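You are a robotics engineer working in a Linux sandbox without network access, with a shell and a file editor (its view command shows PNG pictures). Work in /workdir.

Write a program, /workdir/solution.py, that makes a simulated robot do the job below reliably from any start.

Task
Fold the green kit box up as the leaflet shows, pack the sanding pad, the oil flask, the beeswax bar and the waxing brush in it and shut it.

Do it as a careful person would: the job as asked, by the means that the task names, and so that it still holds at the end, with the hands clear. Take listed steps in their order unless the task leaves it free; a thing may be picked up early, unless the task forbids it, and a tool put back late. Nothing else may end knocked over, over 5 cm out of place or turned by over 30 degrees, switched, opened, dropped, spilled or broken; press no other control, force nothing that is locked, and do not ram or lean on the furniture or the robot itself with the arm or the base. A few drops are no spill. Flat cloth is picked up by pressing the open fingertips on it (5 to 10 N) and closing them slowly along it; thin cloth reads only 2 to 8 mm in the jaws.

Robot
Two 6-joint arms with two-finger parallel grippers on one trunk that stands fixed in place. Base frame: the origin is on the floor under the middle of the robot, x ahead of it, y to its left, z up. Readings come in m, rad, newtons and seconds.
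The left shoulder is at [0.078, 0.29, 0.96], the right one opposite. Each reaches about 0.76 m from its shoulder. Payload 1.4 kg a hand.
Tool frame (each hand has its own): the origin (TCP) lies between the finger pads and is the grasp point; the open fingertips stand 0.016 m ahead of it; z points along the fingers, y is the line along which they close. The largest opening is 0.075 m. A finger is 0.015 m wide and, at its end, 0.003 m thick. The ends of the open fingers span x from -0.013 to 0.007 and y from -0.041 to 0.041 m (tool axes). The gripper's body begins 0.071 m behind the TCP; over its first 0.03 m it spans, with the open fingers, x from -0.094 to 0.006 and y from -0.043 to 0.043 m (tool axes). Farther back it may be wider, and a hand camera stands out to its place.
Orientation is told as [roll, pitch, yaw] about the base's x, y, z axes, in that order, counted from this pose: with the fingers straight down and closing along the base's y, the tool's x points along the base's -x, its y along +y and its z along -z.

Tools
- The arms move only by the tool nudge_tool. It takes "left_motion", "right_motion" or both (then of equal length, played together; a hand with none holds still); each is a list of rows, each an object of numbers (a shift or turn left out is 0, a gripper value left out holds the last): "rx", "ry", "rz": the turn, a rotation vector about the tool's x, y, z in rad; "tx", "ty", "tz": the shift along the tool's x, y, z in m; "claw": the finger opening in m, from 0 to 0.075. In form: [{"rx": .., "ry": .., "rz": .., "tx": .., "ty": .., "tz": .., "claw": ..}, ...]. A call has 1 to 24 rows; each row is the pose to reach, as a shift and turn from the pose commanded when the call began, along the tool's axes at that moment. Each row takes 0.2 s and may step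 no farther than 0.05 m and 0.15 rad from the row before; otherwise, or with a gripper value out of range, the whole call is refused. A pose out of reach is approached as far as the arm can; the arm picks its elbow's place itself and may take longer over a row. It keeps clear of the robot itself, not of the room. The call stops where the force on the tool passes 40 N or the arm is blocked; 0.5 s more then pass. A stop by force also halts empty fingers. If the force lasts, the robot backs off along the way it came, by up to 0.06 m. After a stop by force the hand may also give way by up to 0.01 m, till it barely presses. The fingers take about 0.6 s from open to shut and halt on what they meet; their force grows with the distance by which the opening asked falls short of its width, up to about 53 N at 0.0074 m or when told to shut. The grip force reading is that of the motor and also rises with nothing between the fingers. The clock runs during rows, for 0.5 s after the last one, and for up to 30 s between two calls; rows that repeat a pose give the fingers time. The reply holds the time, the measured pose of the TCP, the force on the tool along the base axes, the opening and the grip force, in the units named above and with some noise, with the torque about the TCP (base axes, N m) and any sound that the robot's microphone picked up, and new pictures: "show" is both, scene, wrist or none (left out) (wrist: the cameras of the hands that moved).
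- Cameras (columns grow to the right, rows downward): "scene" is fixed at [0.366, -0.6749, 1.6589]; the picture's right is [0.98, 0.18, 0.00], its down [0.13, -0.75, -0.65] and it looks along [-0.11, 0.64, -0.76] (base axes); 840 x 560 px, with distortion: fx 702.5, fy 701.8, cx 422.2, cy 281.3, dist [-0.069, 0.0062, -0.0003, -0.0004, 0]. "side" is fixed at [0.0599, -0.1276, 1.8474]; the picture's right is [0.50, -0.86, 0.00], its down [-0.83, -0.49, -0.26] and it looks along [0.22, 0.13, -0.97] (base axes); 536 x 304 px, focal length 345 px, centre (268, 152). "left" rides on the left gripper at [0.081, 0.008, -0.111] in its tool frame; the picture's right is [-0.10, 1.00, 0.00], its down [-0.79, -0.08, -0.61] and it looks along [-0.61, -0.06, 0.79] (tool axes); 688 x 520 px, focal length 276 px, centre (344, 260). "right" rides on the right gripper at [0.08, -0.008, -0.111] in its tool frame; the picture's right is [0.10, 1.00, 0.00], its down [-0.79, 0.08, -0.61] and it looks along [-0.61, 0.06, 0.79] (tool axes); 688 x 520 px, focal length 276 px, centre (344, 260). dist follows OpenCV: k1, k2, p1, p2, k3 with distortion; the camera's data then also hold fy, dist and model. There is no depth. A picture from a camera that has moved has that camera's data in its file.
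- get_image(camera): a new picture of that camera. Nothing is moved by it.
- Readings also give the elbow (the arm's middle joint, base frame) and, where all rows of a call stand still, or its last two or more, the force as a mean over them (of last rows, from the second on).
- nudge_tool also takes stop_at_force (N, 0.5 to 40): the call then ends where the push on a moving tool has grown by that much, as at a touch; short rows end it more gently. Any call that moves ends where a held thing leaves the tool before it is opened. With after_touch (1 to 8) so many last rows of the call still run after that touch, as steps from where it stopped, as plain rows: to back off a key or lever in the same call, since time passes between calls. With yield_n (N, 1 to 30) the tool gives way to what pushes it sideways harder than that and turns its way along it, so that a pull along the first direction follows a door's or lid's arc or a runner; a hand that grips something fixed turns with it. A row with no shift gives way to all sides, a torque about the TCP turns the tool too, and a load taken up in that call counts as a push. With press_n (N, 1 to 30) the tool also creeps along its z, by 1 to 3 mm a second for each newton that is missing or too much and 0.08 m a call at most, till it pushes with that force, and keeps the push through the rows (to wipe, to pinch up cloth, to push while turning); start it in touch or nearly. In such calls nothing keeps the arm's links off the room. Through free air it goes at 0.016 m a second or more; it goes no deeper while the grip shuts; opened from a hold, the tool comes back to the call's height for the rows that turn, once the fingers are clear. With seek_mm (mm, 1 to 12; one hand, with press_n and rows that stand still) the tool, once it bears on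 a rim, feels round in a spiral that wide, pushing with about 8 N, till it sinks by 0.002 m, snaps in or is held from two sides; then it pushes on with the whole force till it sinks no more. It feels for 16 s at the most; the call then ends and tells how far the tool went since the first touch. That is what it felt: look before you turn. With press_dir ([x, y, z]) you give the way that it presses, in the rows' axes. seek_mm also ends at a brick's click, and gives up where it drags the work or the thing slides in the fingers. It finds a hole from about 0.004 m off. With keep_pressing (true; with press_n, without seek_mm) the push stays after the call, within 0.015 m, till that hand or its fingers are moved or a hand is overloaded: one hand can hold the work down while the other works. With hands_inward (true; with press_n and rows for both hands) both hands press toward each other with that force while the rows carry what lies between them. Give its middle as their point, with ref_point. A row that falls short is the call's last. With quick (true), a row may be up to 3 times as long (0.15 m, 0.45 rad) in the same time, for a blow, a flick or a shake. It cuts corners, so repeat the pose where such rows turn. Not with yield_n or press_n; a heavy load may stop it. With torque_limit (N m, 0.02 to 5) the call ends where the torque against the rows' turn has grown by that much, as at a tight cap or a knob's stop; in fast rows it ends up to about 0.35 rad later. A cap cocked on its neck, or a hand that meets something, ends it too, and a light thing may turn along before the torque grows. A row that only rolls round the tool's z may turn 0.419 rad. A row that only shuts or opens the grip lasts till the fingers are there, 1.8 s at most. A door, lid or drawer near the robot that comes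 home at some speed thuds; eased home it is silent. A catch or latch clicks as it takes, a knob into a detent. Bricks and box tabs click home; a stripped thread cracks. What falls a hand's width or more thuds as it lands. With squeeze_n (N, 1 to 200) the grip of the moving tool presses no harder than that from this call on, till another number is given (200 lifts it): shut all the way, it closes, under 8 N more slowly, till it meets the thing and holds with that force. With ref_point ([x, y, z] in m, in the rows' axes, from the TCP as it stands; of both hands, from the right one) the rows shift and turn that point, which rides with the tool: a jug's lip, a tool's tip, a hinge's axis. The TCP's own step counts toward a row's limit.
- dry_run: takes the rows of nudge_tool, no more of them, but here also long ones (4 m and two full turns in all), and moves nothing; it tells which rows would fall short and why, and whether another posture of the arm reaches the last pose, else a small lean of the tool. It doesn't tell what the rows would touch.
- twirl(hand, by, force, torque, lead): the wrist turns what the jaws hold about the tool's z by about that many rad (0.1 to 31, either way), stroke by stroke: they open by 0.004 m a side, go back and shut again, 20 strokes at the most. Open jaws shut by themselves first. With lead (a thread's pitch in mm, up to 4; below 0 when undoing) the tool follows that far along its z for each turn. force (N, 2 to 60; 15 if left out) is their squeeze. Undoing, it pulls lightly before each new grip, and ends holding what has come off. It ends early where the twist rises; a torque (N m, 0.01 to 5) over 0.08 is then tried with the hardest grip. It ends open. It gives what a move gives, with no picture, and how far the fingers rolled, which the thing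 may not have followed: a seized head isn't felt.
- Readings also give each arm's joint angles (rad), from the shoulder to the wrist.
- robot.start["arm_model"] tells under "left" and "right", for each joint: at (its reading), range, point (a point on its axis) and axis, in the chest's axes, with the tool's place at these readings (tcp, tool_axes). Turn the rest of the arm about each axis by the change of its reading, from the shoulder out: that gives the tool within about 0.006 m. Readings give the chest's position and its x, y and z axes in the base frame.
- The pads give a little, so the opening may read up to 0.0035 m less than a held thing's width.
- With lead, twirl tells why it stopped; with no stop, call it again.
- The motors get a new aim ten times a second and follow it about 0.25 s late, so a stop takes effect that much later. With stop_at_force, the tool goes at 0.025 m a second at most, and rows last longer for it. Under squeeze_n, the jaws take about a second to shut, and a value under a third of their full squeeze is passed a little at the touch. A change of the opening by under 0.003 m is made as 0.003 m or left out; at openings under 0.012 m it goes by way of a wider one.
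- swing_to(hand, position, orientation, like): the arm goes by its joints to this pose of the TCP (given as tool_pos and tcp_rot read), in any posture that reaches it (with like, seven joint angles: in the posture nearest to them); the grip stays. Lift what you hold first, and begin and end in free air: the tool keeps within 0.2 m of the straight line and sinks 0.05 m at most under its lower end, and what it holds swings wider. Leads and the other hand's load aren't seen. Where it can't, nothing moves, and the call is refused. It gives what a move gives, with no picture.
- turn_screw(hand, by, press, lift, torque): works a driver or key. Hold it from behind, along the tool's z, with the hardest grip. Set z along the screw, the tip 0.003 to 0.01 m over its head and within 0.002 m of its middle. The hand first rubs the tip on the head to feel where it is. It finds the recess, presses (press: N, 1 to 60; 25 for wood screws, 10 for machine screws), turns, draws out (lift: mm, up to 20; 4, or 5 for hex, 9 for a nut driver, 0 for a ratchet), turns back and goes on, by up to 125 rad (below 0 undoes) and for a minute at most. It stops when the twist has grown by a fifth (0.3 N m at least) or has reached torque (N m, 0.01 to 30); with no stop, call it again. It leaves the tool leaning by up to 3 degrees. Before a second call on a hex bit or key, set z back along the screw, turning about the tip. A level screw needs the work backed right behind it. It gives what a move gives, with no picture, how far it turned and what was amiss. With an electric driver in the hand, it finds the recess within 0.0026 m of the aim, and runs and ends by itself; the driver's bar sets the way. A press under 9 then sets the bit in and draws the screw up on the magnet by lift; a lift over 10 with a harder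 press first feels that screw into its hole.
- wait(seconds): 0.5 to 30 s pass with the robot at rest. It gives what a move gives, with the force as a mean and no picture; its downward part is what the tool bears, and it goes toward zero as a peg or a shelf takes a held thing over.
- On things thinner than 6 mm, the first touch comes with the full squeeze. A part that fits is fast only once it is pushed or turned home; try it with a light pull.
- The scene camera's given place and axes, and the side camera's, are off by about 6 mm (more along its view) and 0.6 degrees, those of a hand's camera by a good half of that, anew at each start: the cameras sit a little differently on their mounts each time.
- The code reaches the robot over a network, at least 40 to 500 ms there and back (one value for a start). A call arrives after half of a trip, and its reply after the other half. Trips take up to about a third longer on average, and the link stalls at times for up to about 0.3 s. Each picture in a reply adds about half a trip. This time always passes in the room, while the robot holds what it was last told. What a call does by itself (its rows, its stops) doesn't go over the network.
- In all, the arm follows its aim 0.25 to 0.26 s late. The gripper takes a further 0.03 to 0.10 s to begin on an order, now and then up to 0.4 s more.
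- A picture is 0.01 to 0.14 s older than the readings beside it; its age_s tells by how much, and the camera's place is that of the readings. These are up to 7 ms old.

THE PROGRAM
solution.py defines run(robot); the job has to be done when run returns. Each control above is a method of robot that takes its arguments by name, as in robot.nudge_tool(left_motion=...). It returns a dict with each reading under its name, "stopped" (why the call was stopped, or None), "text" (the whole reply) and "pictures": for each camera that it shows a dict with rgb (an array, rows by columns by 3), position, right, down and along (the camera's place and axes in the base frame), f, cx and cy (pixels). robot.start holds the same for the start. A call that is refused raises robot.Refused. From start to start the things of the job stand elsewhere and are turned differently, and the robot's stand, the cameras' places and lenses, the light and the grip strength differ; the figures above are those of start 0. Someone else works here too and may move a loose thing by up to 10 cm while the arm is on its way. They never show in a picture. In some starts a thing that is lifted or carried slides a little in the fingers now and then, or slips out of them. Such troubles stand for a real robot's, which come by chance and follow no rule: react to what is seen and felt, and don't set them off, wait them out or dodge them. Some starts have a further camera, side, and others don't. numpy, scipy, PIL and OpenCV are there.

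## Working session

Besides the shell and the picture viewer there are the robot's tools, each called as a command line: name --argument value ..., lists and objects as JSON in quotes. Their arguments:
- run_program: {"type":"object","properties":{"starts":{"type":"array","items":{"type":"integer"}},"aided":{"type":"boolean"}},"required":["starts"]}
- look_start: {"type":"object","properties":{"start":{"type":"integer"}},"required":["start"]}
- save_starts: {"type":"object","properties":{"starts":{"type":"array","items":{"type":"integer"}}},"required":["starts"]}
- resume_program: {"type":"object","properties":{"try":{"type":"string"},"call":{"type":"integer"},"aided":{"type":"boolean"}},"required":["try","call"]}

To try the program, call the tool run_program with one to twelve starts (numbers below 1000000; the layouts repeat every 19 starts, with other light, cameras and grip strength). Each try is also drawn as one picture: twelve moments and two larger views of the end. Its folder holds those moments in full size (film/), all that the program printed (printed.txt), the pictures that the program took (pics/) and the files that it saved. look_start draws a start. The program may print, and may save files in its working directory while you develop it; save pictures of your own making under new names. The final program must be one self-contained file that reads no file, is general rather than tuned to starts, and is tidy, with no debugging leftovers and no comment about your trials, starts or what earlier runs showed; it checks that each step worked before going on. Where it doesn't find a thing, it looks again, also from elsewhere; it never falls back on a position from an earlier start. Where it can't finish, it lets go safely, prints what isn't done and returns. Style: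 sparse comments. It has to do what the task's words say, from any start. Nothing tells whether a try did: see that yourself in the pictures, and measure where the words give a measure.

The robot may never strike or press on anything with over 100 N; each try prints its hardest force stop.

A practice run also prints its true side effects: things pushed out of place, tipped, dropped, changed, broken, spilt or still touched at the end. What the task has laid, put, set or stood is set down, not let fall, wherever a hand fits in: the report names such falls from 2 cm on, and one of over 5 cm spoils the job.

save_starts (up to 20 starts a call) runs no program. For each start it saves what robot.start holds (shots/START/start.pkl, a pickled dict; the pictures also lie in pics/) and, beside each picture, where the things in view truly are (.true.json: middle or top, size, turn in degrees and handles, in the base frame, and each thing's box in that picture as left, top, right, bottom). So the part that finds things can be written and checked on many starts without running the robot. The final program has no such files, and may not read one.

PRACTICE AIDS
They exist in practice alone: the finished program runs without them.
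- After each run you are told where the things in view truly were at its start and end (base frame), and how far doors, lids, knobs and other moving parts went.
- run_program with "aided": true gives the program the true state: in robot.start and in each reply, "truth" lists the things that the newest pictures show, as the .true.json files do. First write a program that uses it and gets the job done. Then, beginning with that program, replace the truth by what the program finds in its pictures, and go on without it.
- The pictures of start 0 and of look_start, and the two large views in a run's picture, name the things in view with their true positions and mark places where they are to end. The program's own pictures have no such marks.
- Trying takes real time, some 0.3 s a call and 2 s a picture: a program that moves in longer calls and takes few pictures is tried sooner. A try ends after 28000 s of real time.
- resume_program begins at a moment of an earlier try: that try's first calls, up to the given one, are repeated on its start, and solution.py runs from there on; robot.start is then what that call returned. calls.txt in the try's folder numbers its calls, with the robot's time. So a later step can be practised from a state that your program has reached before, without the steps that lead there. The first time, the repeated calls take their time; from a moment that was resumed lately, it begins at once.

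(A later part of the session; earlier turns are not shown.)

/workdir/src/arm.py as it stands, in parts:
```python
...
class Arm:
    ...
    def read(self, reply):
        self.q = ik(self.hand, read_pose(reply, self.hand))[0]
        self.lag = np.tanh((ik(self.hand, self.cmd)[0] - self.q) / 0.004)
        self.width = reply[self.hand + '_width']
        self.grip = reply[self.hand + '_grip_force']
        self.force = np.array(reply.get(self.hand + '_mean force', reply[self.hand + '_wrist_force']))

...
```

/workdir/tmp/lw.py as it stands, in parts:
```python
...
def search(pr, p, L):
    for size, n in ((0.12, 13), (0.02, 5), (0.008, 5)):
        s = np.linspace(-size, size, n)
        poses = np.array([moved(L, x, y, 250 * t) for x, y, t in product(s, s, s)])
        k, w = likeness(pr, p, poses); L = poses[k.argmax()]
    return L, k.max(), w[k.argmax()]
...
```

```bash
cd /workdir; ls runs | tail -13; cat src/dev.py | head -80; grep -n "" runs/054_start110/log.txt | cut -c1-210 | tail -75
```

```text
053_start93
054_start101
054_start103
054_start104
054_start105
054_start106
054_start108
054_start110
054_start112
054_start113
054_start95
054_start97
054_start99

import pickle, base64, zlib, time
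np.set_printoptions(precision=1, suppress=True, linewidth=170)
LOG = None
def say(*a): print(*a, file=LOG, flush=True) if LOG else print(*a)
def short(n): return ''.join(w[0] for w in n.split()) if ' ' in n else n[:2]
EDGE = {(372, 185): .165}
class Spy:
    def __init__(self, robot, g): self.robot, self.g, self.start, self.Refused = robot, g, robot.start, robot.Refused; self.cmd = {h: g.arms[h].cmd for h in HANDS}
    def get_image(self, **k): r = self.robot.get_image(**k); self.g.seen(r); return r
    def wait(self, **k): r = self.robot.wait(**k); self.g.seen(r); return r
    def swing_to(self, **k):
        r = self.robot.swing_to(**k); self.g.seen(r); h = k['hand']; say('  SWING', h, r['stopped'])
        self.cmd[h] = read_pose({h + '_tool_pos': k['position'], h + '_tcp_rot': k['orientation']}, h); return r
    def nudge_tool(self, **k):
        rows = {h: [(self.cmd[h] @ frame(expm([w['r' + c] for c in 'xyz']), [w['t' + c] for c in 'xyz']), w.get('claw')) for w in k[h + '_motion']] for h in HANDS if h + '_motion' in k}
        r = self.robot.nudge_tool(**k); self.g.seen(r)
        for h in rows: self.cmd[h] = read_pose(r, h) if r['stopped'] else rows[h][-1][0]
        self.g.record.append(dict(call=self.g.calls, rows=rows, opt={a: b for a, b in k.items() if 'motion' not in a}, reply={a: b for a, b in r.items() if a != 'pictures'}))
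        if r['stopped']:
            self.cmd = {h: read_pose(r, h) for h in HANDS}
            say('  STOPPED', r['stopped'])
            for h in rows: say('  STOP call', self.g.calls, h, 'rows', len(rows[h]), 'q', deg(ik(h, read_pose(r, h))[0]), 'last', deg(ik(h, rows[h][-1][0])[0]))
        return r
def dump(g):
    d = {k: v for k, v in g.__dict__.items() if k not in ('robot', 'reply', 'arms', 'sight', 'holding', 'log', 'record')}
    s = g.holding
    d.update(arm_dicts={h: dict(a.__dict__) for h, a in g.arms.items()}, sight_dict={k: v for k, v in g.sight.__dict__.items() if k not in ('arms', 'known', 'last', 'lenses')}, hold_state=s and (s.T, s.claw, s.push, s.point))
    return pickle.dumps(d)
def restore(g, data):
    g.__dict__.update(pickle.loads(data))
    g.arms = {h: Arm.__new__(Arm) for h in HANDS}; g.sight = Sight.__new__(Sight)
    g.sight.__dict__.update(g.__dict__.pop('sight_dict'), arms=g.arms, known=(None, None), lenses={h: Lens(h, dict(f=276, cx=344, cy=260, rgb=np.zeros((520, 688), bool))) for h in HANDS})
    for k, v in dict(items={}, wanted=None, carrying=None, worker='right', span=None).items(): g.__dict__.setdefault(k, v)
    g.__dict__.setdefault('edge', g.leaflet[0, 3] - DEPTH)
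    for h, d in g.__dict__.pop('arm_dicts').items(): g.arms[h].__dict__.update(d, x=g.sight.x[Sight.PARTS[h]])
    s = g.__dict__.pop('hold_state'); g.holding = s and Step(*s)
    return g
class DevRig(Rig):
    parts = 1; verbose = True; blind = False; help = False; tries = 0; dice = np.random.default_rng(0)
    def __init__(self, robot, state=None):
        self.calls = 0; self.true = dict.fromkeys(PANELS, 0.0); self.things = {}; self.log = []
        if state: restore(self, zlib.decompress(base64.b64decode(state))); self.clicks = 0; self.reply = robot.start
        else: Rig.__init__(self, robot)
        self.record = []; self.robot = Spy(robot, self)
        self.calls -= 1; self.seen(robot.start)
    def mark(self, name):
        open(f'ck_{name}_{self.calls}.txt', 'w').write(base64.b64encode(zlib.compress(dump(self))).decode())
        say('MARK', name, self.calls, 't', self.time, self.status())
        if name in ('packed', 'shut') and 'green kit box' in self.things: say('ITEMS', *[(k.split()[1], (apply(inv(self.true_pose()), t['centre']) * 1000).round()) for k, t in self.things.items() if k in ITEMS])
    def seen(self, r):
        self.calls += 1; self.time = r.get('time', getattr(self, 'time', 0))
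        if 'click' in r['text'] or 'thud' in r['text']: say('  SOUND', [l for l in r['text'].split('\n') if 'click' in l or 'thud' in l])
        for x in r.get('truth') or []:
            if 'now' in x: self.true[x['name'][14:].replace('lid wing', 'wing').replace('lid flap', 'flap')] = x['now']
            else: self.things[x['name']] = x
        t = {x['name'][14:]: x for x in r.get('truth') or []}
        if 'back wall' not in t and not self.sight.tipped and 'centre' in t.get('lid flap', {}):
            b = rad(np.arange(0, 92, 0.5)); l, f = rad(self.true['lid']), rad(self.true['flap']); B = self.true_pose(); c = apply(inv(B), t['lid flap']['centre'])
            z = 0.0015 + .053 * np.sin(b) + .1378 * np.sin(b + l) + .0222 * np.sin(b + l + f); y = -.0741 - .053 * np.cos(b) - .1378 * np.cos(b + l) - .0222 * np.cos(b + l + f)
            self.true['back wall'] = deg(b[np.argmin((z - c[2]) ** 2 + (y - c[1]) ** 2)])
    def true_pose(self):
        b = self.things['green kit box']
        return frame(turn(EZ, b['yaw'] + 180), (*b['centre'][:2], TABLE))
    def peek(self):
        self.sight.expect({k: v for k, v in self.true.items() if k != 'base'}, 1.0)
        if self.blind: B = self.true_pose(); self.sight.x[56:59] = B[0, 3], B[1, 3], np.arctan2(B[1, 0], B[0, 0])
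    def status(self):
        if 'green kit box' not in self.things: return ''
        b = self.things['green kit box']
        return ' '.join(f'{short(k)}={v:.0f}' for k, v in self.true.items() if abs(v) > 1.5) + f" | {b['centre'][0]:.3f} {b['centre'][1]:.3f} {b['yaw']:.0f}" + (f" tilt {b['tilt']}" if b['tilt'] else '')
    def belief(self):
        b = self.box
        return ' '.join(f'{short(k)}={v:.0f}' for k, v in b.angles.items() if abs(v) > 1.5) + f" | {b.pose[0, 3]:.3f} {b.pose[1, 3]:.3f} {deg(wrap(self.sight.x[58] + np.pi)):.0f}"
    def trace(self, h, s):
        if self.verbose:
            a = self.arms[h]; B = self.box.pose[:3, :3]
            want = ' '.join(f'{short(k)}:{v:.0f}' for k, v in s.box.angles.items() if abs(v - self.box.angles[k]) > 2) if s.box else ''
            say(f'   {self.calls} {h[0]} {want} err', (apply(a.pose, s.point) - apply(s.T, s.point)) @ B * 1000, 'load', a.load(a.spring - a.q) @ B, f'w {a.width * 1000:.0f}/{-1 if s.claw is None else s.claw * 1000:.0f} g {a.grip:.0f}', self.status())
    def held_state(self):
439:r lift the right wing ((0.015, 0, 0, 43), None) cost -2.2 reach 0.0 {}
440:  531 look right 0.97 [-2.2  0.5 -0.9] pose [-1.  -0.8] 0.1 
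441:   532 r  err [-7.5 -7.1 -1.7] load [ 1.2  1.1 -3.8] w 66/-1 g 0 fw=90 wt=86 iw=94 ls=90 lw=14 lfe=90 lbe=82 rs=89 rfe=90 rbe=84 | 0.406 0.140 179
442:   533 r  err [-1.8 -2.5  0.4] load [ 1.3  1.3 -4.4] w 66/-1 g 0 fw=90 wt=86 iw=94 ls=90 lw=14 lfe=90 lbe=82 rs=89 rfe=90 rbe=84 | 0.406 0.140 179
443:   534 r  err [-3.5 -3.6 -2. ] load [ 1.2  1.4 -2.9] w 66/-1 g 0 fw=90 wt=86 iw=94 ls=90 lw=14 lfe=90 lbe=82 rs=89 rfe=90 rbe=84 | 0.406 0.140 179
444:   535 r  err [-1.5 -3.1 -0.7] load [  6.3   1.2 -16.7] w 66/66 g 0 fw=90 wt=86 iw=94 ls=90 lw=14 lfe=90 lbe=82 rs=89 rfe=90 rbe=84 | 0.407 0.140 179
445:   536 r  err [ 0.3 -3.3 -0.7] load [  6.    1.4 -15.8] w 61/66 g 12 fw=90 wt=86 iw=94 ls=90 lw=14 lfe=90 lbe=82 rs=89 rfe=90 rbe=84 | 0.407 0.140 179
446:   537 r rw:24 err [14.4  0.3 -4. ] load [  2.4   1.9 -12.1] w 29/62 g 0 fw=90 wt=86 iw=94 ls=90 lw=14 lfe=90 lbe=82 rs=89 rfe=90 rbe=84 | 0.407 0.140 179
447:=> 541 fw=90 wt=86 iw=94 ls=90 lw=14 lfe=90 lbe=82 rs=89 rfe=90 rbe=84 | 0.407 0.140 179 || m 11 v0 pose [-1.6 -1.7] 0.0  
448:   holder left tip err [-6.3  2.2 -3.5] load [  0.4   0.1 -17.5] F [-5.   2.1 23.6]
449:r lift the right wing ((0.015, 0, 0, 50), None) cost -2.0 reach 0.2 {}
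450:  543 look right 0.97 [-0.6 -1.3 -0.3] pose [-1.3 -1. ] 0.0 
451:   544 r  err [-7.  -6.6 -3.7] load [ 1.1  1.1 -3.6] w 66/-1 g 0 fw=90 wt=86 iw=94 ls=90 lw=14 lfe=90 lbe=82 rs=89 rfe=90 rbe=84 | 0.407 0.140 179
452:   545 r  err [ 0.  -1.9 -0.3] load [ 0.8  1.4 -2.1] w 66/-1 g 0 fw=90 wt=86 iw=94 ls=90 lw=14 lfe=90 lbe=82 rs=89 rfe=90 rbe=84 | 0.407 0.140 179
453:   546 r  err [-1.3 -2.4 -0.7] load [ 1.2  1.8 -2.4] w 66/-1 g 0 fw=90 wt=86 iw=94 ls=90 lw=14 lfe=90 lbe=82 rs=89 rfe=90 rbe=84 | 0.407 0.140 179
454:   547 r  err [ 0.  -0.9 -1. ] load [  6.1   1.4 -15.2] w 66/66 g 0 fw=90 wt=86 iw=94 ls=90 lw=14 lfe=90 lbe=82 rs=89 rfe=90 rbe=84 | 0.407 0.140 179
455:   548 r  err [ 0.7 -0.9 -0.9] load [  6.    1.5 -15.1] w 63/66 g 5 fw=90 wt=86 iw=94 ls=90 lw=14 lfe=90 lbe=82 rs=89 rfe=90 rbe=84 | 0.407 0.140 179
456:   549 r rw:29 err [13.1  0.  -4.4] load [  2.3   2.1 -10.9] w 33/64 g 0 fw=90 wt=86 iw=94 ls=90 lw=14 lfe=90 lbe=82 rs=89 rfe=90 rbe=84 | 0.407 0.140 179
457:   550 r rw:52 err [ 20.1   0.1 -13.6] load [ 1.   1.9 -4.5] w 0/60 g 27 fw=90 wt=86 iw=94 ls=90 lw=14 lfe=90 lbe=82 rs=89 rfe=90 rbe=84 | 0.407 0.140 179
458:=> 554 fw=90 wt=86 iw=94 ls=90 lw=14 lfe=90 lbe=82 rs=89 rfe=90 rbe=84 | 0.407 0.140 179 || m 14 v0 pose [-0.8 -2. ] -0.1  
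459:   holder left tip err [-5.8  2.3 -3.5] load [  0.1   0.1 -17.2] F [-5.   2.3 21.1]
460:r lift the right wing ((0.015, 8, 0, 43), None) cost -1.5 reach 0.0 {}
461:  556 look right 0.95 [-1.  -1.6 -0.4] pose [-0.4 -0.9] -0.1 
462:   557 r  err [-7.8 -6.6 -4.1] load [ 1.2  1.6 -3.4] w 66/-1 g 0 fw=90 wt=86 iw=94 ls=90 lw=14 lfe=90 lbe=82 rs=89 rfe=90 rbe=84 | 0.407 0.140 179
463:   558 r  err [-1.2 -2.9 -0.1] load [ 1.   1.8 -2.2] w 66/-1 g 0 fw=90 wt=86 iw=94 ls=90 lw=14 lfe=90 lbe=82 rs=89 rfe=90 rbe=84 | 0.407 0.140 179
464:   559 r  err [-0.9 -2.1 -1.1] load [ 0.9  1.8 -1.3] w 66/-1 g 0 fw=90 wt=86 iw=94 ls=90 lw=14 lfe=90 lbe=82 rs=89 rfe=90 rbe=84 | 0.407 0.140 179
465:   560 r  err [ 0.2 -2.8 -1.3] load [  5.9   2.4 -14.6] w 66/66 g 0 fw=90 wt=86 iw=94 ls=90 lw=14 lfe=90 lbe=82 rs=89 rfe=90 rbe=84 | 0.408 0.140 179
466:   561 r  err [-0.1 -2.5 -1.5] load [  5.8   2.3 -14.6] w 62/66 g 12 fw=90 wt=86 iw=94 ls=90 lw=14 lfe=90 lbe=82 rs=89 rfe=90 rbe=84 | 0.408 0.139 179
467:   562 r rw:25 err [11.  -0.2 -3.8] load [  3.1   2.5 -10.5] w 38/63 g 0 fw=90 wt=86 iw=94 ls=90 lw=14 lfe=90 lbe=82 rs=89 rfe=90 rbe=84 | 0.408 0.139 179
468:   563 r rw:45 err [ 22.6   0.1 -12.2] load [ 1.5  2.1 -4.5] w 0/61 g 43 fw=90 wt=86 iw=94 ls=90 lw=14 lfe=90 lbe=82 rs=89 rfe=90 rbe=84 | 0.408 0.139 179
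469:=> 567 fw=90 wt=86 iw=94 ls=90 lw=14 lfe=90 lbe=82 rs=89 rfe=90 rbe=84 | 0.408 0.139 179 || m 15 v0 pose [-1.5 -1.2] -0.4  
470:   holder left tip err [-5.5  2.  -3.6] load [ -0.1   0.2 -17.1] F [-5.3  0.7 22.1]
471:r lift the right wing ((0.015, 0, 0, 36), None) cost -1.3 reach 0.0 {}
472:  569 look right 0.97 [-1.4 -1.4 -0.5] pose [-1.1 -0.5] -0.3 
473:   570 r  err [-8.1 -6.5 -3.1] load [ 1.2  0.9 -3.9] w 66/-1 g 0 fw=90 wt=86 iw=94 ls=90 lw=14 lfe=90 lbe=82 rs=89 rfe=90 rbe=84 | 0.408 0.139 179
474:   571 r  err [ 1.3 -2.2 -0.1] load [ 0.8  1.5 -1.8] w 66/-1 g 0 fw=90 wt=86 iw=94 ls=90 lw=14 lfe=90 lbe=82 rs=89 rfe=90 rbe=84 | 0.408 0.139 179
475:   572 r  err [-0.1 -3.1 -0.5] load [ 0.7  1.6 -1.6] w 66/-1 g 0 fw=90 wt=86 iw=94 ls=90 lw=14 lfe=90 lbe=82 rs=89 rfe=90 rbe=84 | 0.408 0.139 179
476:   573 r  err [ 0.1 -1.3 -1.2] load [  5.7   1.5 -15.2] w 66/66 g 0 fw=90 wt=86 iw=94 ls=90 lw=14 lfe=90 lbe=82 rs=89 rfe=90 rbe=84 | 0.408 0.139 179
477:   574 r  err [ 1.  -1.4 -1.2] load [  5.6   1.6 -14.9] w 64/66 g 6 fw=90 wt=85 iw=94 ls=90 lw=14 lfe=90 lbe=82 rs=89 rfe=90 rbe=84 | 0.408 0.139 179
478:   575 r rw:22 err [11.1  0.2 -3. ] load [  2.6   2.2 -12.1] w 39/65 g 0 fw=90 wt=85 iw=94 ls=90 lw=14 lfe=90 lbe=82 rs=89 rfe=90 rbe=84 | 0.408 0.139 179
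479:   576 r rw:38 err [21.1  0.7 -8.1] load [ 1.1  2.5 -8.1] w 10/63 g 0 fw=90 wt=85 iw=94 ls=90 lw=14 lfe=90 lbe=82 rs=89 rfe=90 rbe=84 | 0.408 0.139 179
480:=> 580 fw=90 wt=85 iw=94 ls=90 lw=14 lfe=90 lbe=82 rs=89 rfe=90 rbe=84 | 0.408 0.139 179 || m 13 v0 pose [-1.3 -0.8] -0.3  
481:   holder left tip err [-5.2  1.7 -3.6] load [ -0.3   0.2 -17. ] F [-4.3  1.7 22.1]
482:r lift the right wing ((0.015, 0, 0, 43), None) cost -1.5 reach 0.0 {}
483:  582 look right 0.97 [-1.5 -0.9 -0.5] pose [-0.7 -0.4] -0.3 
484:   583 r  err [-7.9 -7.9 -4. ] load [ 1.1  1.2 -3.3] w 66/-1 g 0 fw=90 wt=85 iw=94 ls=90 lw=14 lfe=90 lbe=82 rs=89 rfe=90 rbe=84 | 0.408 0.139 179
485:   584 r  err [-0.3 -0.6 -0.3] load [ 0.9  1.2 -2.3] w 66/-1 g 0 fw=90 wt=85 iw=94 ls=90 lw=14 lfe=90 lbe=82 rs=89 rfe=90 rbe=84 | 0.408 0.139 179
486:   585 r  err [-0.7 -1.1  1.1] load [ 1.2  1.4 -3.4] w 66/-1 g 0 fw=90 wt=85 iw=94 ls=90 lw=14 lfe=90 lbe=82 rs=89 rfe=90 rbe=84 | 0.408 0.139 179
487:   586 r  err [-1.1 -2.1 -1.1] load [  6.2   1.1 -15.7] w 65/66 g 0 fw=90 wt=85 iw=94 ls=90 lw=14 lfe=90 lbe=82 rs=89 rfe=90 rbe=84 | 0.408 0.139 179
488:   587 r  err [-0.6 -2.1 -1.2] load [  6.    1.1 -15.4] w 62/66 g 12 fw=90 wt=85 iw=94 ls=90 lw=14 lfe=90 lbe=82 rs=89 rfe=90 rbe=84 | 0.409 0.139 178
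489:   588 r rw:26 err [13.1  0.1 -3.8] load [  2.5   1.8 -12.3] w 32/63 g 0 fw=90 wt=85 iw=94 ls=90 lw=14 lfe=90 lbe=82 rs=89 rfe=90 rbe=84 | 0.409 0.139 178
490:=> 592 fw=90 wt=85 iw=94 ls=90 lw=14 lfe=90 lbe=82 rs=89 rfe=90 rbe=84 | 0.409 0.139 178 || m 10 v0 pose [-1.4 -2. ] 0.5  
491:   holder left tip err [-4.9  1.4 -3.7] load [ -0.5   0.4 -16.5] F [-4.7  1.8 22.1]
492:r lift the right wing ((0.015, 0, 0, 43), None) cost -2.0 reach 0.0 {}
493:  594 look right 0.97 [-1.2 -1.7 -0.2] pose [-1.3 -0.9] 0.5 
494:   595 r  err [-7.8 -6.2 -3.6] load [ 1.3  0.9 -3.7] w 66/-1 g 0 fw=90 wt=85 iw=94 ls=90 lw=14 lfe=90 lbe=82 rs=89 rfe=90 rbe=84 | 0.409 0.139 178
495:   596 r  err [ 0.1 -2.3  0.6] load [ 1.1  1.4 -2.7] w 66/-1 g 0 fw=90 wt=85 iw=94 ls=90 lw=14 lfe=90 lbe=82 rs=89 rfe=90 rbe=84 | 0.409 0.139 178
496:   597 r  err [-2.4 -2.5 -1.2] load [ 1.   1.3 -2.1] w 66/-1 g 0 fw=90 wt=85 iw=94 ls=90 lw=14 lfe=90 lbe=82 rs=89 rfe=90 rbe=84 | 0.409 0.139 178
497:   598 r  err [ 0.4 -3.  -1.2] load [  5.9   1.5 -14.8] w 65/66 g 0 fw=90 wt=85 iw=94 ls=90 lw=14 lfe=90 lbe=82 rs=89 rfe=90 rbe=84 | 0.409 0.139 178
498:   599 r  err [ 0.8 -3.  -1.2] load [  5.9   1.6 -14.7] w 64/66 g 8 fw=90 wt=85 iw=94 ls=90 lw=14 lfe=90 lbe=82 rs=89 rfe=90 rbe=84 | 0.409 0.139 178
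499:   600 r rw:26 err [11.9 -0.1 -3.5] load [  2.8   2.  -12.1] w 38/64 g 0 fw=90 wt=85 iw=94 ls=90 lw=14 lfe=90 lbe=82 rs=89 rfe=90 rbe=84 | 0.409 0.139 178
500:   601 r rw:45 err [ 22.5   0.2 -11.7] load [ 1.   1.9 -5.3] w 0/62 g 8 fw=90 wt=85 iw=94 ls=90 lw=14 lfe=90 lbe=82 rs=89 rfe=90 rbe=84 | 0.409 0.139 178
501:=> 605 fw=90 wt=85 iw=94 ls=90 lw=14 lfe=90 lbe=82 rs=89 rfe=90 rbe=84 | 0.409 0.139 178 || m 14 v0 pose [-0.9 -2. ] 0.4  
502:   holder left tip err [-4.7  1.3 -3.8] load [ -0.7   0.4 -16.4] F [-4.1  2.1 21.1]
503:r lift the right wing ((0, 8, 0, 50), None) cost -2.2 reach 0.0 {}
504:  607 look right 0.94 [-0.6 -2.9  0. ] pose [-0.9 -0.3] 0.4 
505:   608 r  err [-6.8 -4.4 -3.4] load [ 1.4  1.5 -4. ] w 66/-1 g 0 fw=90 wt=85 iw=94 ls=90 lw=14 lfe=90 lbe=82 rs=89 rfe=90 rbe=84 | 0.409 0.139 178
506:   609 r  err [-2.7 -2.  -0.9] load [ 1.2  1.5 -3.2] w 66/-1 g 0 fw=90 wt=85 iw=94 ls=90 lw=14 lfe=90 lbe=82 rs=89 rfe=90 rbe=84 | 0.409 0.138 178
507:   610 r  err [-1.2 -3.6 -0.7] load [ 1.   1.8 -2.3] w 66/-1 g 0 fw=90 wt=85 iw=94 ls=90 lw=14 lfe=90 lbe=82 rs=89 rfe=90 rbe=84 | 0.409 0.138 178
508:   611 r  err [-0.  -3.9 -1.2] load [  6.    2.3 -15.9] w 66/66 g 0 fw=90 wt=85 iw=94 ls=90 lw=14 lfe=90 lbe=82 rs=89 rfe=90 rbe=84 | 0.409 0.138 178
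509:   612 r  err [ 0.6 -3.9 -1.3] load [  5.9   2.2 -15.2] w 64/66 g 9 fw=90 wt=85 iw=94 ls=90 lw=14 lfe=90 lbe=82 rs=89 rfe=90 rbe=84 | 0.409 0.138 178
510:   613 r rw:29 err [26.8  0.6 -6.6] load [ 0.7  2.4 -8.5] w 0/65 g 3 fw=90 wt=85 iw=94 ls=90 lw=14 lfe=90 lbe=82 rs=89 rfe=90 rbe=84 | 0.409 0.138 178
511:=> 617 fw=90 wt=85 iw=94 ls=90 lw=14 lfe=90 lbe=82 rs=89 rfe=90 rbe=84 | 0.409 0.138 178 || m 13 v0 pose [-0.8 -0.2] 0.3  
512:TROUBLE could not lift the right wing
513:END 617 1196.8 fw=90 wt=85 iw=94 ls=90 lw=14 lfe=90 lbe=82 rs=89 rfe=90 rbe=84 | 0.409 0.138 178
```

```bash
cd /workdir; cat > tmp/pl.py <<'E'
import re,glob,sys
for d in sorted(glob.glob('runs/05[1-4]_*')):
    try: L=open(d+'/log.txt').read().split('\n')
    except: continue
    out=[]
    for i,l in enumerate(L):
        m=re.match(r'(\w) lift the (.*?) \(\((.*?)\)',l)
        if m:
            ws=[]
            for k in L[i+1:i+14]:
                if k.startswith('=>'): break
                w=re.search(r'err \[(.*?)\].* w (\d+)/(-?\d+) g (\d+)',k)
                if w and w[3]!='-1': ws.append((int(w[2]),int(w[4]),w[1].split()))
            if len(ws)<3: continue
            ok=ws[-1][0]>ws[1][0]-16
            n=''.join(x[0] for x in m[2].split())
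            out.append(f"{'' if ok else '!!'}{m[1]}{n}{m[3].split(',')[2].strip()[:1]}:{ws[0][0]-ws[1][0]}")
    print(d[5:],' '.join(out))
E
python3 tmp/pl.py; grep -n "PANELS = \|CARD\b.*=" src/box.py | head; sed -n 1,45p src/box.py
```

```text
051_start57 !!liw0:3 !!liw0:10 !!lls1:11 !!lls1:13 lrs0:15 liw0:16 !!rlw1:5 !!rrw0:13 rrw0:23 !!rf1:8 rf1:11
051_start58 !!liw0:14 liw0:15 !!lls0:10 lls0:19 !!lrs1:12 lrs1:26 !!liw0:12 rlw1:14 rrw0:24 rf1:13 rf1:8
051_start59 !!liw0:9 !!liw0:11 !!lls1:15 !!lls0:14 !!lrs0:31 lrs0:31 lrs0:16 rlw1:13 !!rrw0:14 rrw0:18 rf1:11
051_start62 !!liw0:14 liw0:26 lls0:17 !!lrs1:15 lrs0:24 !!liw0:15 !!rlw0:9 !!rlw0:12 !!rlw0:13 rrw0:21 rf1:12 !!rlw0:18 rf1:11 rf1:25
051_start63 liw0:11 !!liw0:15 !!lrs0:15 rrs0:19 !!lls0:3 !!lls0:12 !!rlw0:14 !!rrw0:13 rrw0:11 !!rf1:8 rf1:13 rf1:10
051_start64 !!liw0:12 !!liw0:13 !!rls1:15 rls1:18 lrs0:28 !!rlw1:13 !!rlw1:13 !!rrw0:10 rrw0:25 rf1:10 rf1:12
051_start66 !!liw0:11 !!liw0:12 lls0:15 !!lrs1:16 lrs1:27 !!rlw1:8 !!rlw1:8 !!rrw0:12 rrw0:25 !!rf1:7 !!rf1:9
051_start67 !!liw0:5 !!liw0:10 lrs0:11 lrs0:17 !!lls1:18 rlw1:11 !!rrw0:8 !!rrw0:4 !!rf1:10 !!rrw0:10 !!rf1:7
051_start71 !!liw0:12 liw0:15 !!lls0:15 lls0:19 !!lrs1:10 lrs1:24 !!liw0:12 !!rlw1:9 rrw0:24 !!rf1:8
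051_start73 liw0:14 !!lls1:14 !!lls1:14 !!rrs0:11 rrs0:15 rlw1:21 !!rrw0:9 rrw0:24 !!rf1:10 !!rf1:8 !!rf1:10
051_start74 riw1:14 riw1:13 !!rls0:7 !!lrs1:11 !!lrw0:10 !!llw0:12 llw1:23 !!lf0:10
051_start75 liw0:15 !!lls1:15 lls1:17 !!lrs0:13 lrs0:26 !!rlw1:7 !!rlw1:10 rrw0:20 !!rf1:8 !!rf1:9 rf1:14
052_start76 liw0:11 !!liw0:13 !!lls1:14 !!lls1:14 lls1:12 !!lrs0:20 lrs0:16 !!rlw1:9 !!rrw0:11 rrw0:24 !!rf1:10 rf1:12 rf1:14
052_start77 !!liw0:11 liw0:17 !!lls0:9 !!lls0:13 !!lrs1:7 lrs1:25 rlw1:12 rrw0:23 !!rf1:8 rf1:10
052_start78 !!liw0:9 !!liw0:12 !!lls1:13 !!lls0:19 !!lls1:16 lrs0:21 !!liw0:14 !!rlw1:12 !!rlw1:8 !!rrw0:13 rrw0:24 !!rf1:8 rrw0:23 !!rf1:8 rf1:23
052_start79 liw0:11 !!lrs0:7 lrs0:25 !!lls1:15 lls0:17 !!rlw0:12 !!rrw0:8 rrw0:12 !!rf1:10 rf1:19 !!rlw0:15 rf1:12 rf1:9 rf1:8
052_start81 liw0:15 liw0:17 !!lls0:11 lls0:19 lrs1:12 !!liw0:14 !!rlw0:10 !!rlw0:14 !!rrw0:13 rrw0:13 !!rf1:10 !!rf1:9 rf1:10 rf1:12 rf1:9 rf1:11 !!rf1:7
052_start83 !!liw0:8 !!liw0:11 !!rls1:8 !!rrs0:7 lrs0:17 !!rlw1:12 !!rlw1:15 rrw0:10 rf1:10 rf1:11
052_start86 !!liw0:11 !!liw0:11 lrs0:16 lrs0:24 !!lls1:12 !!lls0:17 !!rlw1:9 !!rrw0:8 rrw0:24 !!rf1:10 rf1:11
052_start88 liw0:14 liw0:17 !!lls1:6 !!lls1:13 !!lls1:14 !!lls0:15 !!lrs0:14 lrs0:24 !!rlw1:8 !!rrw0:12 rrw0:24 !!rf1:10 rlw1:16 rf1:11 rf1:23
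052_start90 !!liw0:11 !!liw0:13 !!lls0:11 !!lls0:14 !!lrs1:12 lrs1:24 !!rlw1:7 !!rlw1:10 !!rrw0:18 rrw0:24 !!rf1:7 !!rf1:11
052_start92 !!liw0:12 liw0:16 !!lls1:12 lls1:15 !!lrs0:17 lrs0:16 !!rlw1:15 !!rlw1:11 !!rrw0:11 !!rrw0:9 !!rrw0:10 rrw0:24 !!rf1:10 rf1:13 !!rf1:8
052_start93 riw1:15 riw1:20 !!rls0:1 !!rls0:5 !!lrs1:15 !!lrs1:15 !!lrs1:17
052_start94 !!liw0:12 !!liw0:14 !!lls1:15 !!lls1:15 !!lls1:17 !!lls0:11 !!lrs0:15 lrs0:26 !!rlw1:4 !!rlw1:10 rrw0:23 rf1:10 rf1:18
053_start93 
054_start101 !!liw0:10 !!liw0:11 lrs0:14 !!lls0:12 lls0:18 !!rlw0:15 !!rrw0:10 rrw0:16 !!rf1:7 rf1:13
054_start103 !!liw0:3 !!liw0:9 !!lls1:11 !!lls1:10 lrs0:18 !!rlw1:8 !!rlw1:11 !!rrw0:13 rf1:11 rf1:10
054_start104 !!liw0:10 !!liw0:11 lls0:14 !!lrs1:14 lrs1:25 !!rlw1:9 !!rlw1:9 !!rrw0:10 rrw0:21 !!rf1:7 !!rf1:13
054_start105 !!liw0:5 !!liw0:8 lrs0:16 !!lls1:12 !!lls1:9 !!liw0:12 !!rlw1:11 !!rrw0:11 rrw0:10 !!rf1:6 !!rrw0:3
054_start106 !!liw0:10 !!liw0:11 !!lrs1:16 lrs1:15 !!lls1:15 !!lls1:18 !!rlw0:12 !!rlw0:12 !!rrw0:13 rrw0:24 rf1:12 !!rlw0:15 rrw0:15 rf1:13
054_start108 liw0:15 !!lls1:12 !!lls1:15 !!lrs0:16 lrs0:18 !!rlw0:15 !!rlw1:14 !!rrw0:12 rrw0:18 !!rf1:10 rf1:10 rf1:11
054_start110 !!liw0:8 !!liw0:8 !!lrs0:18 lrs0:25 !!lls1:15 !!lls1:16 !!lls1:17 !!liw0:15 !!rlw1:11 !!rrw0:3 !!rrw0:5 !!rrw0:3 !!rrw0:4 !!rrw0:2 !!rrw0:3 !!rrw0:1 !!rrw0:2
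054_start112 riw1:14 riw1:12 !!rls0:9 !!lrs1:22 riw1:15 !!lrw1:9 !!lrw1:11 !!llw0:8 !!lf0:8
054_start113 !!liw0:13 liw0:25 !!lls1:15 lls1:17 lrs0:16 !!rlw1:8 !!rlw1:7 !!rrw0:19 rrw0:25 !!rf1:7 !!rf1:7
054_start95 !!liw0:7 !!liw0:12 !!lls1:12 !!lls1:16 !!lls1:11 lrs0:15 lrs0:25 !!rlw1:8 !!rrw0:9 rrw0:12 !!rf1:9 rf1:12 rf1:65 rf1:66 !!rf1:37 !!rf1:28 !!rf1:35 !!rf1:23 rf1:66
054_start97 !!liw0:10 !!liw0:13 !!lls1:15 !!lls0:17 !!lls0:17 lrs0:13 !!rlw1:10 !!rrw0:11 rrw0:23 rf1:12 rf1:8
054_start99 liw0:14 !!liw0:12 !!lrs0:16 lrs0:24 !!lls1:12 !!lls1:12 !!lls1:14 !!liw0:15 !!rlw0:8 !!rlw0:12 !!rlw0:12 !!rlw0:14 !!rrw0:9 rrw0:22 rf1:11 !!llw1:13 rf1:9 !!rf1:10 rf1:11
6:CARD = 0.003
42:PANELS = {name: Panel(*entry) for name, entry in panel_table().items()}


# ---------------------------------------------------------------- the box
# Flat, in mm: the base's middle is the origin, the front wall lies toward +y and the lid toward -y.
TABLE = 0.74
CARD = 0.003


def panel_table():
    """For each panel: its parent, a point of its crease, the way it runs from there, and its outline."""
    def rect(x0, x1, y0, y1):
        return [(x0, y0), (x1, y0), (x1, y1), (x0, y1)]
    wing = [(87.1, -134), (96, -136), (105.5, -142.3), (114.5, -152.8), (123.3, -166.5), (131.8, -183), (131.8, -242.4), (87.1, -259.5)]
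    ear = [(95, 70.8), (142.6, 70.8), (142.6, 112), (132.7, 131), (95, 131)]
    table = {
        'base': (None, (0, 0), (1, 0), rect(-91.5, 91.5, -74.1, 74.1)),
        'front wall': ('base', (0, 74.1), (0, 1), rect(-92.8, 92.8, 74.1, 127)),
        'wall top': ('front wall', (0, 127), (0, 1), rect(-88.8, 88.8, 127, 134)),
        'inner wall': ('wall top', (0, 134), (0, 1), [(-88.6, 134), (88.6, 134), (85.3, 186), (-85.3, 186)]),
        'back wall': ('base', (0, -74.1), (0, -1), rect(-91.8, 91.8, -127.1, -74.1)),
        'lid': ('back wall', (0, -127.1), (0, -1), rect(-87.3, 87.3, -264.9, -127.1)),
        'flap': ('lid', (0, -264.9), (0, -1), [(-82, -264.9), (82, -264.9), (71.5, -309.4), (-71.5, -309.4)])}
    for s, name in ((1, 'left'), (-1, 'right')):
        table[name + ' side'] = ('base', (91.5 * s, 0), (s, 0), rect(91.5 * s, 144.6 * s, -72.2, 72.2))
        table[name + ' wing'] = ('lid', (87.1 * s, -212), (s, 0), [(x * s, y) for x, y in wing])
        for t, end in ((1, 'front'), (-1, 'back')):
            table[f'{name} {end} ear'] = (name + ' side', (118.8 * s, 70.8 * t), (0, t), [(x * s, y * t) for x, y in ear])
    return table


class Panel:
    """Its own frame lies in the crease, x running out along the card and z out of its inner face."""

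    def __init__(self, parent, pivot, out, outline):
        self.parent = parent
        self.flat = frame(np.c_[[*out, 0], [-out[1], out[0], 0], EZ], np.r_[pivot, 1.5] / 1000)
        self.outline = apply(inv(self.flat), np.c_[outline, np.full(len(outline), 1.5)] / 1000)
        self.low, self.high = self.outline.min(0) - EZ * CARD / 2, self.outline.max(0) + EZ * CARD / 2
        self.length, self.width = self.high[0], self.high[1] - self.low[1]


PANELS = {name: Panel(*entry) for name, entry in panel_table().items()}
LINKS = {name: inv(PANELS[p.parent].flat) @ p.flat if p.parent else p.flat for name, p in PANELS.items()}
SIDES = ('left side', 'right side')
FRONT = ('front wall', 'wall top', 'inner wall')
```

```bash
cd /workdir; ls runs/054_start110/pics | sed -n '/^5[234]/p' | tr '\n' ' '; cat tmp/show.py; cat src/arm.py
```

```text
526_left.json 526_left.png 527_scene.json 527_scene.png 529_left.json 529_left.png 531_left.json 531_left.png 542_left.json 542_left.png 543_scene.json 543_scene.png 547_left.json 547_left.png import sys,cv2,numpy as np
sys.path.insert(0,'/workdir/tmp')
from pics import pics
# show.py RUN cols scale call call ...
P=pics('/workdir/runs/'+sys.argv[1]); cols=int(sys.argv[2]); sc=float(sys.argv[3]); ims=[]
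for c in sys.argv[4:]:
    c,*crop=c.split(':')
    im=cv2.imread(P[int(c)]['file'] if c.isdigit() else __import__('glob').glob(f'/workdir/runs/{sys.argv[1]}/film/{c[1:]}_*')[0])
    if crop: x0,y0,x1,y1=map(int,crop[0].split(',')); im=im[y0:y1,x0:x1]
    im=cv2.resize(im,(int(688*sc),int(520*sc)),interpolation=cv2.INTER_AREA if im.shape[1]>688*sc else cv2.INTER_CUBIC)
    im=(255*(im/255.)**0.8).astype('u1'); cv2.putText(im,c,(3,14),0,0.5,(0,255,255),1); ims.append(im)
while len(ims)%cols: ims.append(np.zeros_like(ims[0]))
cv2.imwrite('/workdir/tmp/a.png',np.vstack([np.hstack(ims[k:k+cols]) for k in range(0,len(ims),cols)]))


# ---------------------------------------------------------------- true arm pose from the readings
FRICTION = np.array([4.5, 12.0, 10.0, 7.5, 7.5, 7.0]) / 1000
STIFFNESS = np.array([75.0, 75.0, 80.0, 14.0, 12.0, 10.0])
BACKLASH = np.array([3.4, 0.7, 0.3, 0.3, 0.8, 0.7]) / 1000
# joint offsets, sag per N m, base turn and shift, camera turn and shift
PRIOR_MEAN = np.r_[np.zeros(6), 0.001, 0.001, 0.01, 0.01, np.zeros(12)]
PRIOR_SD = np.r_[[0.015] * 3, [0.045] * 3, 0.001, 0.0015, 0.005, 0.008, [0.006] * 3, [0.003] * 3, [0.005] * 3, [0.003] * 3]
TIP_Z = 0.016


def gravity_torques(hand, q):
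    T, pts, axes = chain(hand, q)
    mass = np.array([1.47, 0.98, 0.47, 0.4, 0.9])
    at = np.array([(pts[1] + pts[2]) / 2, (pts[2] + pts[3]) / 2, pts[3], pts[4], apply(T, [-0.044, 0, -0.11])])
    out = []
    for j in range(1, 5):
        lever = mass[j - 1:] @ (at[j - 1:] - pts[j])
        out.append(9.81 * (lever[0] * axes[j][1] - lever[1] * axes[j][0]))
    return np.array(out)


class Arm:
    def __init__(self, hand, start):
        self.hand = hand
        self.x = PRIOR_MEAN.copy()
        self.mount = inv(read_pose(start, hand)) @ cam_pose(start['pictures'][hand])
        self.resync(start)
        self.read(start)

    def resync(self, reply):
        self.cmd = read_pose(reply, self.hand)
        self.aim = self.spring = ik(self.hand, self.cmd)[0]
        self.way, self.bias, self.fade, self.strain = np.zeros((4, 6))

    def read(self, reply):
        self.q = ik(self.hand, read_pose(reply, self.hand))[0]
        self.lag = np.tanh((ik(self.hand, self.cmd)[0] - self.q) / 0.004)
        self.width = reply[self.hand + '_width']
        self.grip = reply[self.hand + '_grip_force']
        self.force = np.array(reply.get(self.hand + '_mean force', reply[self.hand + '_wrist_force']))

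    def true_pose(self, q, lag, x=None, load=None):
        x = self.x if x is None else x
        load = gravity_torques(self.hand, q) if load is None else load
        return frame(expm(x[10:13]), x[13:16]) @ fk(self.hand, q + x[:6] + np.r_[0, x[6:10] * load, 0] - BACKLASH * lag)

    def camera_mount(self, x=None):
        x = self.x if x is None else x
        return self.mount @ frame(expm(x[16:19]), x[19:22])

    @property
    def pose(self):
        return self.true_pose(self.q, self.lag)

    @property
    def goal(self):
        return self.true_pose(self.aim, np.zeros(6))

    def joints_for(self, T):
        x = self.x
        q, short = ik(self.hand, inv(frame(expm(x[10:13]), x[13:16])) @ T)
        return q - x[:6] - np.r_[0, x[6:10] * gravity_torques(self.hand, q), 0], short

    def reaches(self, T):
        q, short = self.joints_for(T)
        return short < 0.02 and (q > Q_LOW - 0.15).all() and (q < Q_HIGH + 0.15).all()

    def command(self, step):
        """The pose to command so that the soft joints come to the step's pose, or push from there with its force."""
        q = self.joints_for(step.T)[0]
        self.bias = np.where(np.abs(self.bias) > np.abs(self.fade), self.bias - self.fade, 0)
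        offsets = self.bias + self.yielding(q, step.push, step.point)
        offsets = offsets / max(1.0, self.overload(q, offsets))
        spring, self.strain = q + offsets, offsets * STIFFNESS
        self.way = np.clip(self.way + (spring - self.spring) / 0.004, -1, 1)
        self.aim, self.spring = q, spring
        return fk(self.hand, np.clip(spring + (FRICTION + BACKLASH) * self.way, Q_LOW, Q_HIGH))

    def overload(self, q, offsets):
        """Above 1, the arm would lag its aim so far that it counts as blocked."""
        lag = jacobian(self.hand, q) @ offsets
        return max(np.abs(offsets).max() / 0.166, np.linalg.norm(lag[:3]) / 0.112, np.linalg.norm(lag[3:]) / 0.31)

    def yielding(self, q, force, point):
        return self.levers(q, point) @ force / STIFFNESS

    def levers(self, q, point=(0, 0, TIP_Z)):
        T, pts, axes = chain(self.hand, q)
        return np.cross(axes, apply(T, point) - pts)

    def load(self, offsets):
        """The force at the fingertips that goes with these deflections of the joints."""
        return np.linalg.lstsq(self.levers(self.q) / (FRICTION * STIFFNESS)[:, None], offsets / FRICTION, rcond=None)[0]

    def make_up(self, gain, limit):
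        """Aims farther by what the joints fall short; False once that takes the limit's force."""
        self.bias = self.bias + gain * (self.aim - self.q + BACKLASH * self.lag)
        share = np.linalg.norm(self.load(self.bias)) / limit
        self.bias /= max(1.0, share)
        return share < 1

    def rows(self, targets):
        out = []
        for T, claw in targets:
            D = inv(self.cmd) @ T
            out.append(dict(zip(('tx', 'ty', 'tz', 'rx', 'ry', 'rz'), map(float, np.r_[D[:3, 3], logm(D[:3, :3])]))))
            if claw is not None:
                out[-1]['claw'] = float(np.clip(claw, 0, OPEN))
        self.cmd = targets[-1][0]
        return out


def between(A, B, t):
    return frame(A[:3, :3] @ expm(logm(A[:3, :3].T @ B[:3, :3]) * t), A[:3, 3] + (B[:3, 3] - A[:3, 3]) * t)


def line(A, B, step=0.03, turn=0.12):
    n = int(max(np.linalg.norm(B[:3, 3] - A[:3, 3]) / step, np.linalg.norm(logm(A[:3, :3].T @ B[:3, :3])) / turn)) + 1
    return [between(A, B, (i + 1) / n) for i in range(n)]


def tool(z, x=None, y=None):
    """Tool axes with z along z and with x or y as near as can be to the given way."""
    z = unit(z)
    x = np.cross(y, z) if x is None else np.asarray(x, float)
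    x = unit(x - z * (x @ z))
    return np.c_[x, np.cross(z, x), z]


def at_point(R, point, own=(0, 0, TIP_Z)):
    """The tool pose with axes R that puts the hand's own point at the given point."""
    return frame(R, np.asarray(point, float) - R @ np.asarray(own, float))
```

```bash
cd /workdir; cat > tmp/pl.py <<'E'
import re,glob,sys,collections
rows=[]
for d in sorted(glob.glob('runs/05[1-4]_*')):
    try: L=open(d+'/log.txt').read().split('\n')
    except: continue
    for i,l in enumerate(L):
        m=re.match(r'(\w) lift the (.*?) \(\((.*?)\)',l)
        if m:
            ws=[];n=''.join(x[0] for x in m[2].split()) if ' ' in m[2] else 'fl'
            def ang(k):
                r=dict(re.findall(r'(\w+)=(-?\d+)',k.split('|')[0])); return int(r.get(n,0))+(int(r.get('wt',0)) if n=='iw' else 0)
            for k in L[i+1:i+14]:
                if k.startswith('=>'): break
                w=re.search(r'err \[(.*?)\].* w (\d+)/(-?\d+) g (\d+)',k)
                if w and w[3]!='-1': ws.append((int(w[2]),int(w[4]),w[1].split(),ang(k)))
            if len(ws)<3 or not k.startswith('=>'): continue
            rows.append((ws[0][0]-ws[1][0],d[5:],n,ws[0][3],ws[1][3],max(w[3] for w in ws),ang(k),ws[1][1],[w[0] for w in ws]))
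t=collections.defaultdict(list)
for r in rows: t[min(r[0],16)].append(r)
for k in sorted(t): print(k,len(t[k]),'gain>6:',sum(r[6]-r[3]>6 for r in t[k]),'ok>13',sum(r[6]>13 for r in t[k]),'peak<12',sum(r[5]<12 for r in t[k]))
for r in sorted(rows):
    if r[0]<=7 or r[5]<12: print(*r)
E
python3 tmp/pl.py
```

```text
1 2 gain>6: 1 ok>13 0 peak<12 1
2 2 gain>6: 0 ok>13 0 peak<12 2
3 7 gain>6: 0 ok>13 1 peak<12 6
4 3 gain>6: 0 ok>13 0 peak<12 2
5 5 gain>6: 3 ok>13 2 peak<12 2
6 2 gain>6: 1 ok>13 1 peak<12 1
7 16 gain>6: 12 ok>13 6 peak<12 2
8 30 gain>6: 25 ok>13 15 peak<12 2
9 24 gain>6: 17 ok>13 10 peak<12 5
10 42 gain>6: 33 ok>13 21 peak<12 7
11 43 gain>6: 33 ok>13 19 peak<12 5
12 47 gain>6: 31 ok>13 13 peak<12 9
13 30 gain>6: 22 ok>13 15 peak<12 5
14 27 gain>6: 21 ok>13 13 peak<12 5
15 39 gain>6: 26 ok>13 17 peak<12 10
16 100 gain>6: 73 ok>13 70 peak<12 19
1 052_start93 ls 0 0 28 12 7 [74, 73, 66, 11]
1 054_start110 rw 0 0 0 0 8 [65, 64, 38, 0]
2 054_start110 rw 0 0 0 0 6 [66, 64, 39, 10]
2 054_start110 rw 0 0 0 0 9 [66, 64, 0]
3 051_start57 iw 0 0 0 0 5 [75, 72, 41]
3 051_start63 ls 0 0 0 0 5 [74, 71, 38]
3 054_start103 iw 0 0 0 0 5 [75, 72, 41]
3 054_start105 rw 12 12 40 15 10 [66, 63, 52, 40]
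3 054_start110 rw 0 0 0 0 5 [66, 63, 30]
3 054_start110 rw 0 0 0 0 5 [66, 63, 33, 0]
3 054_start110 rw 0 0 0 0 12 [65, 62, 32]
4 051_start67 rw 7 7 32 10 8 [65, 61, 45, 42]
4 052_start94 lw 0 0 0 0 9 [66, 62, 42, 0]
4 054_start110 rw 0 0 0 0 12 [66, 62, 38, 0]
5 051_start57 lw 0 0 38 14 6 [66, 61, 52, 39]
5 051_start67 iw 0 0 44 7 5 [75, 70, 62, 49]
5 052_start93 ls 12 12 51 21 8 [74, 69, 55, 48]
5 054_start105 iw 0 0 0 0 5 [75, 70, 43]
5 054_start110 rw 0 0 0 0 12 [66, 61, 29]
6 052_start88 ls 0 0 0 0 6 [75, 69, 38]
6 054_start105 fl 0 0 42 17 10 [64, 58, 54, 40]
7 051_start66 fl 0 0 25 12 9 [65, 58, 52, 28]
7 051_start67 fl 3 3 38 14 7 [66, 59, 56, 42]
7 051_start74 ls 0 0 27 14 7 [74, 67, 62, 43]
7 051_start75 lw 0 0 6 6 11 [66, 59, 0]
7 052_start77 rs 0 0 20 4 6 [74, 67, 54, 15]
7 052_start79 rs 0 0 22 7 4 [75, 68, 62, 33]
7 052_start81 fl 7 7 32 8 5 [65, 58, 55, 42]
7 052_start83 rs 0 0 19 8 8 [75, 68, 62, 5]
7 052_start90 fl 0 0 5 5 10 [65, 58, 34, 0]
7 052_start90 lw 0 0 24 9 8 [66, 59, 52, 28]
7 054_start101 fl 0 0 36 15 8 [65, 58, 55, 41]
7 054_start104 fl 0 0 39 14 6 [65, 58, 52, 40]
7 054_start113 fl 0 0 25 7 6 [65, 58, 51, 24]
7 054_start113 fl 7 7 48 19 8 [66, 59, 51, 40]
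7 054_start113 lw 10 10 46 18 8 [66, 59, 51, 41]
7 054_start95 iw 0 0 46 10 5 [75, 68, 60, 47]
8 052_start86 rw 0 0 4 4 5 [65, 57, 12]
8 054_start99 lw 0 0 4 4 6 [66, 58, 28]
9 051_start62 lw 0 0 7 7 6 [66, 57, 26]
9 052_start92 rw 0 0 4 4 7 [66, 57, 36, 0]
9 054_start104 lw 0 0 3 3 9 [66, 57, 45, 0]
9 054_start95 rw 0 0 3 3 8 [66, 57, 41, 0]
9 054_start99 rw 0 0 5 5 5 [66, 57, 35, 0]
10 051_start64 rw 0 0 7 7 5 [66, 56, 39, 0]
10 051_start73 fl 0 0 4 4 6 [66, 56, 36, 0]
10 052_start81 fl 0 0 2 2 7 [66, 56, 45, 3]
10 052_start81 lw 0 0 8 8 5 [66, 56, 22]
10 052_start92 fl 0 0 3 3 6 [66, 56, 26]
10 052_start92 rw 4 5 5 5 8 [66, 56, 30]
10 054_start101 rw 0 0 3 3 6 [65, 55, 41, 0]
11 051_start57 ls 0 0 0 0 5 [75, 64, 44, 8]
11 052_start90 ls 0 0 0 0 7 [75, 64, 47, 5]
11 052_start92 rw 0 0 0 0 7 [66, 55, 35, 0]
11 054_start105 rw 0 0 0 0 6 [66, 55, 35, 0]
11 054_start97 rw 0 0 6 6 5 [66, 55, 30]
12 051_start62 lw 7 7 7 9 9 [66, 54, 0]
12 052_start78 lw 0 0 6 6 6 [66, 54, 5]
12 052_start86 ls 0 0 8 8 12 [74, 62, 40]
12 052_start90 rs 0 0 0 0 5 [74, 62, 38]
12 052_start92 ls 0 0 6 6 6 [75, 63, 8]
12 054_start108 ls 0 0 6 6 9 [75, 63, 52, 12]
12 054_start108 rw 0 0 6 6 5 [66, 54, 32]
12 054_start95 ls 0 0 0 0 5 [75, 63, 44, 0]
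12 054_start99 lw 4 4 5 5 8 [66, 54, 31]
13 051_start57 rw 0 0 6 6 6 [66, 53, 37, 1]
13 052_start78 ls 0 0 3 3 5 [75, 62, 40]
13 052_start78 rw 0 0 4 4 6 [66, 53, 20]
13 052_start88 ls 0 0 0 0 11 [75, 62, 34]
13 054_start99 lw 6 6 10 10 7 [66, 53, 36, 0]
14 052_start76 ls 0 0 0 0 8 [75, 61, 46, 3]
14 052_start76 ls 0 0 7 7 7 [75, 61, 38]
14 052_start88 ls 0 0 0 0 8 [75, 61, 40]
14 052_start88 rs 0 0 4 4 6 [75, 61, 32]
14 054_start104 rs 0 0 6 6 7 [75, 61, 47, 9]
15 051_start59 ls 0 0 0 0 9 [75, 60, 40]
15 051_start62 rs 0 0 6 6 6 [74, 59, 14]
15 052_start93 rs 0 0 2 2 8 [74, 59, 33]
15 052_start93 rs 3 2 5 5 7 [75, 60, 36]
15 052_start94 ls 0 0 3 3 8 [75, 60, 40]
15 052_start94 ls 3 3 5 5 11 [74, 59, 46, 17]
15 052_start94 rs 0 0 6 6 6 [74, 59, 44, 0]
15 054_start106 ls 0 0 7 7 5 [74, 59, 29]
15 054_start110 ls 0 0 4 4 8 [74, 59, 43, 0]
15 054_start97 ls 0 0 4 4 9 [75, 60, 12]
16 051_start66 rs 0 0 6 5 6 [75, 59, 51, 4]
16 054_start108 rs 0 0 6 6 5 [74, 58, 36]
16 054_start110 ls 4 4 4 4 11 [75, 59, 10]
16 054_start95 ls 0 0 6 6 12 [75, 59, 24]
16 054_start99 rs 0 0 0 0 6 [75, 59, 37]
17 052_start92 rs 0 0 4 4 5 [74, 57, 31]
17 052_start93 rs 5 5 9 9 8 [75, 58, 38]
17 052_start94 ls 5 5 6 6 7 [75, 58, 45, 0]
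17 054_start97 ls 4 4 6 6 12 [75, 58, 35]
18 054_start106 ls 7 7 11 11 8 [75, 57, 0]
19 052_start78 ls 3 3 5 5 9 [75, 56, 35]
20 052_start76 rs 0 0 0 0 6 [75, 55, 34]
28 054_start95 fl 5 6 6 5 5 [65, 37, 12]
31 051_start59 rs 0 2 2 0 9 [74, 43, 15]
35 054_start95 fl 6 10 10 5 7 [65, 30, 0]
37 054_start95 fl 7 10 10 5 8 [66, 29, 0]
65 054_start95 fl 8 8 8 8 25 [65, 0, 0]
66 054_start95 fl 7 7 7 7 0 [66, 0, 0]
66 054_start95 fl 8 6 8 6 14 [66, 0, 0]
```

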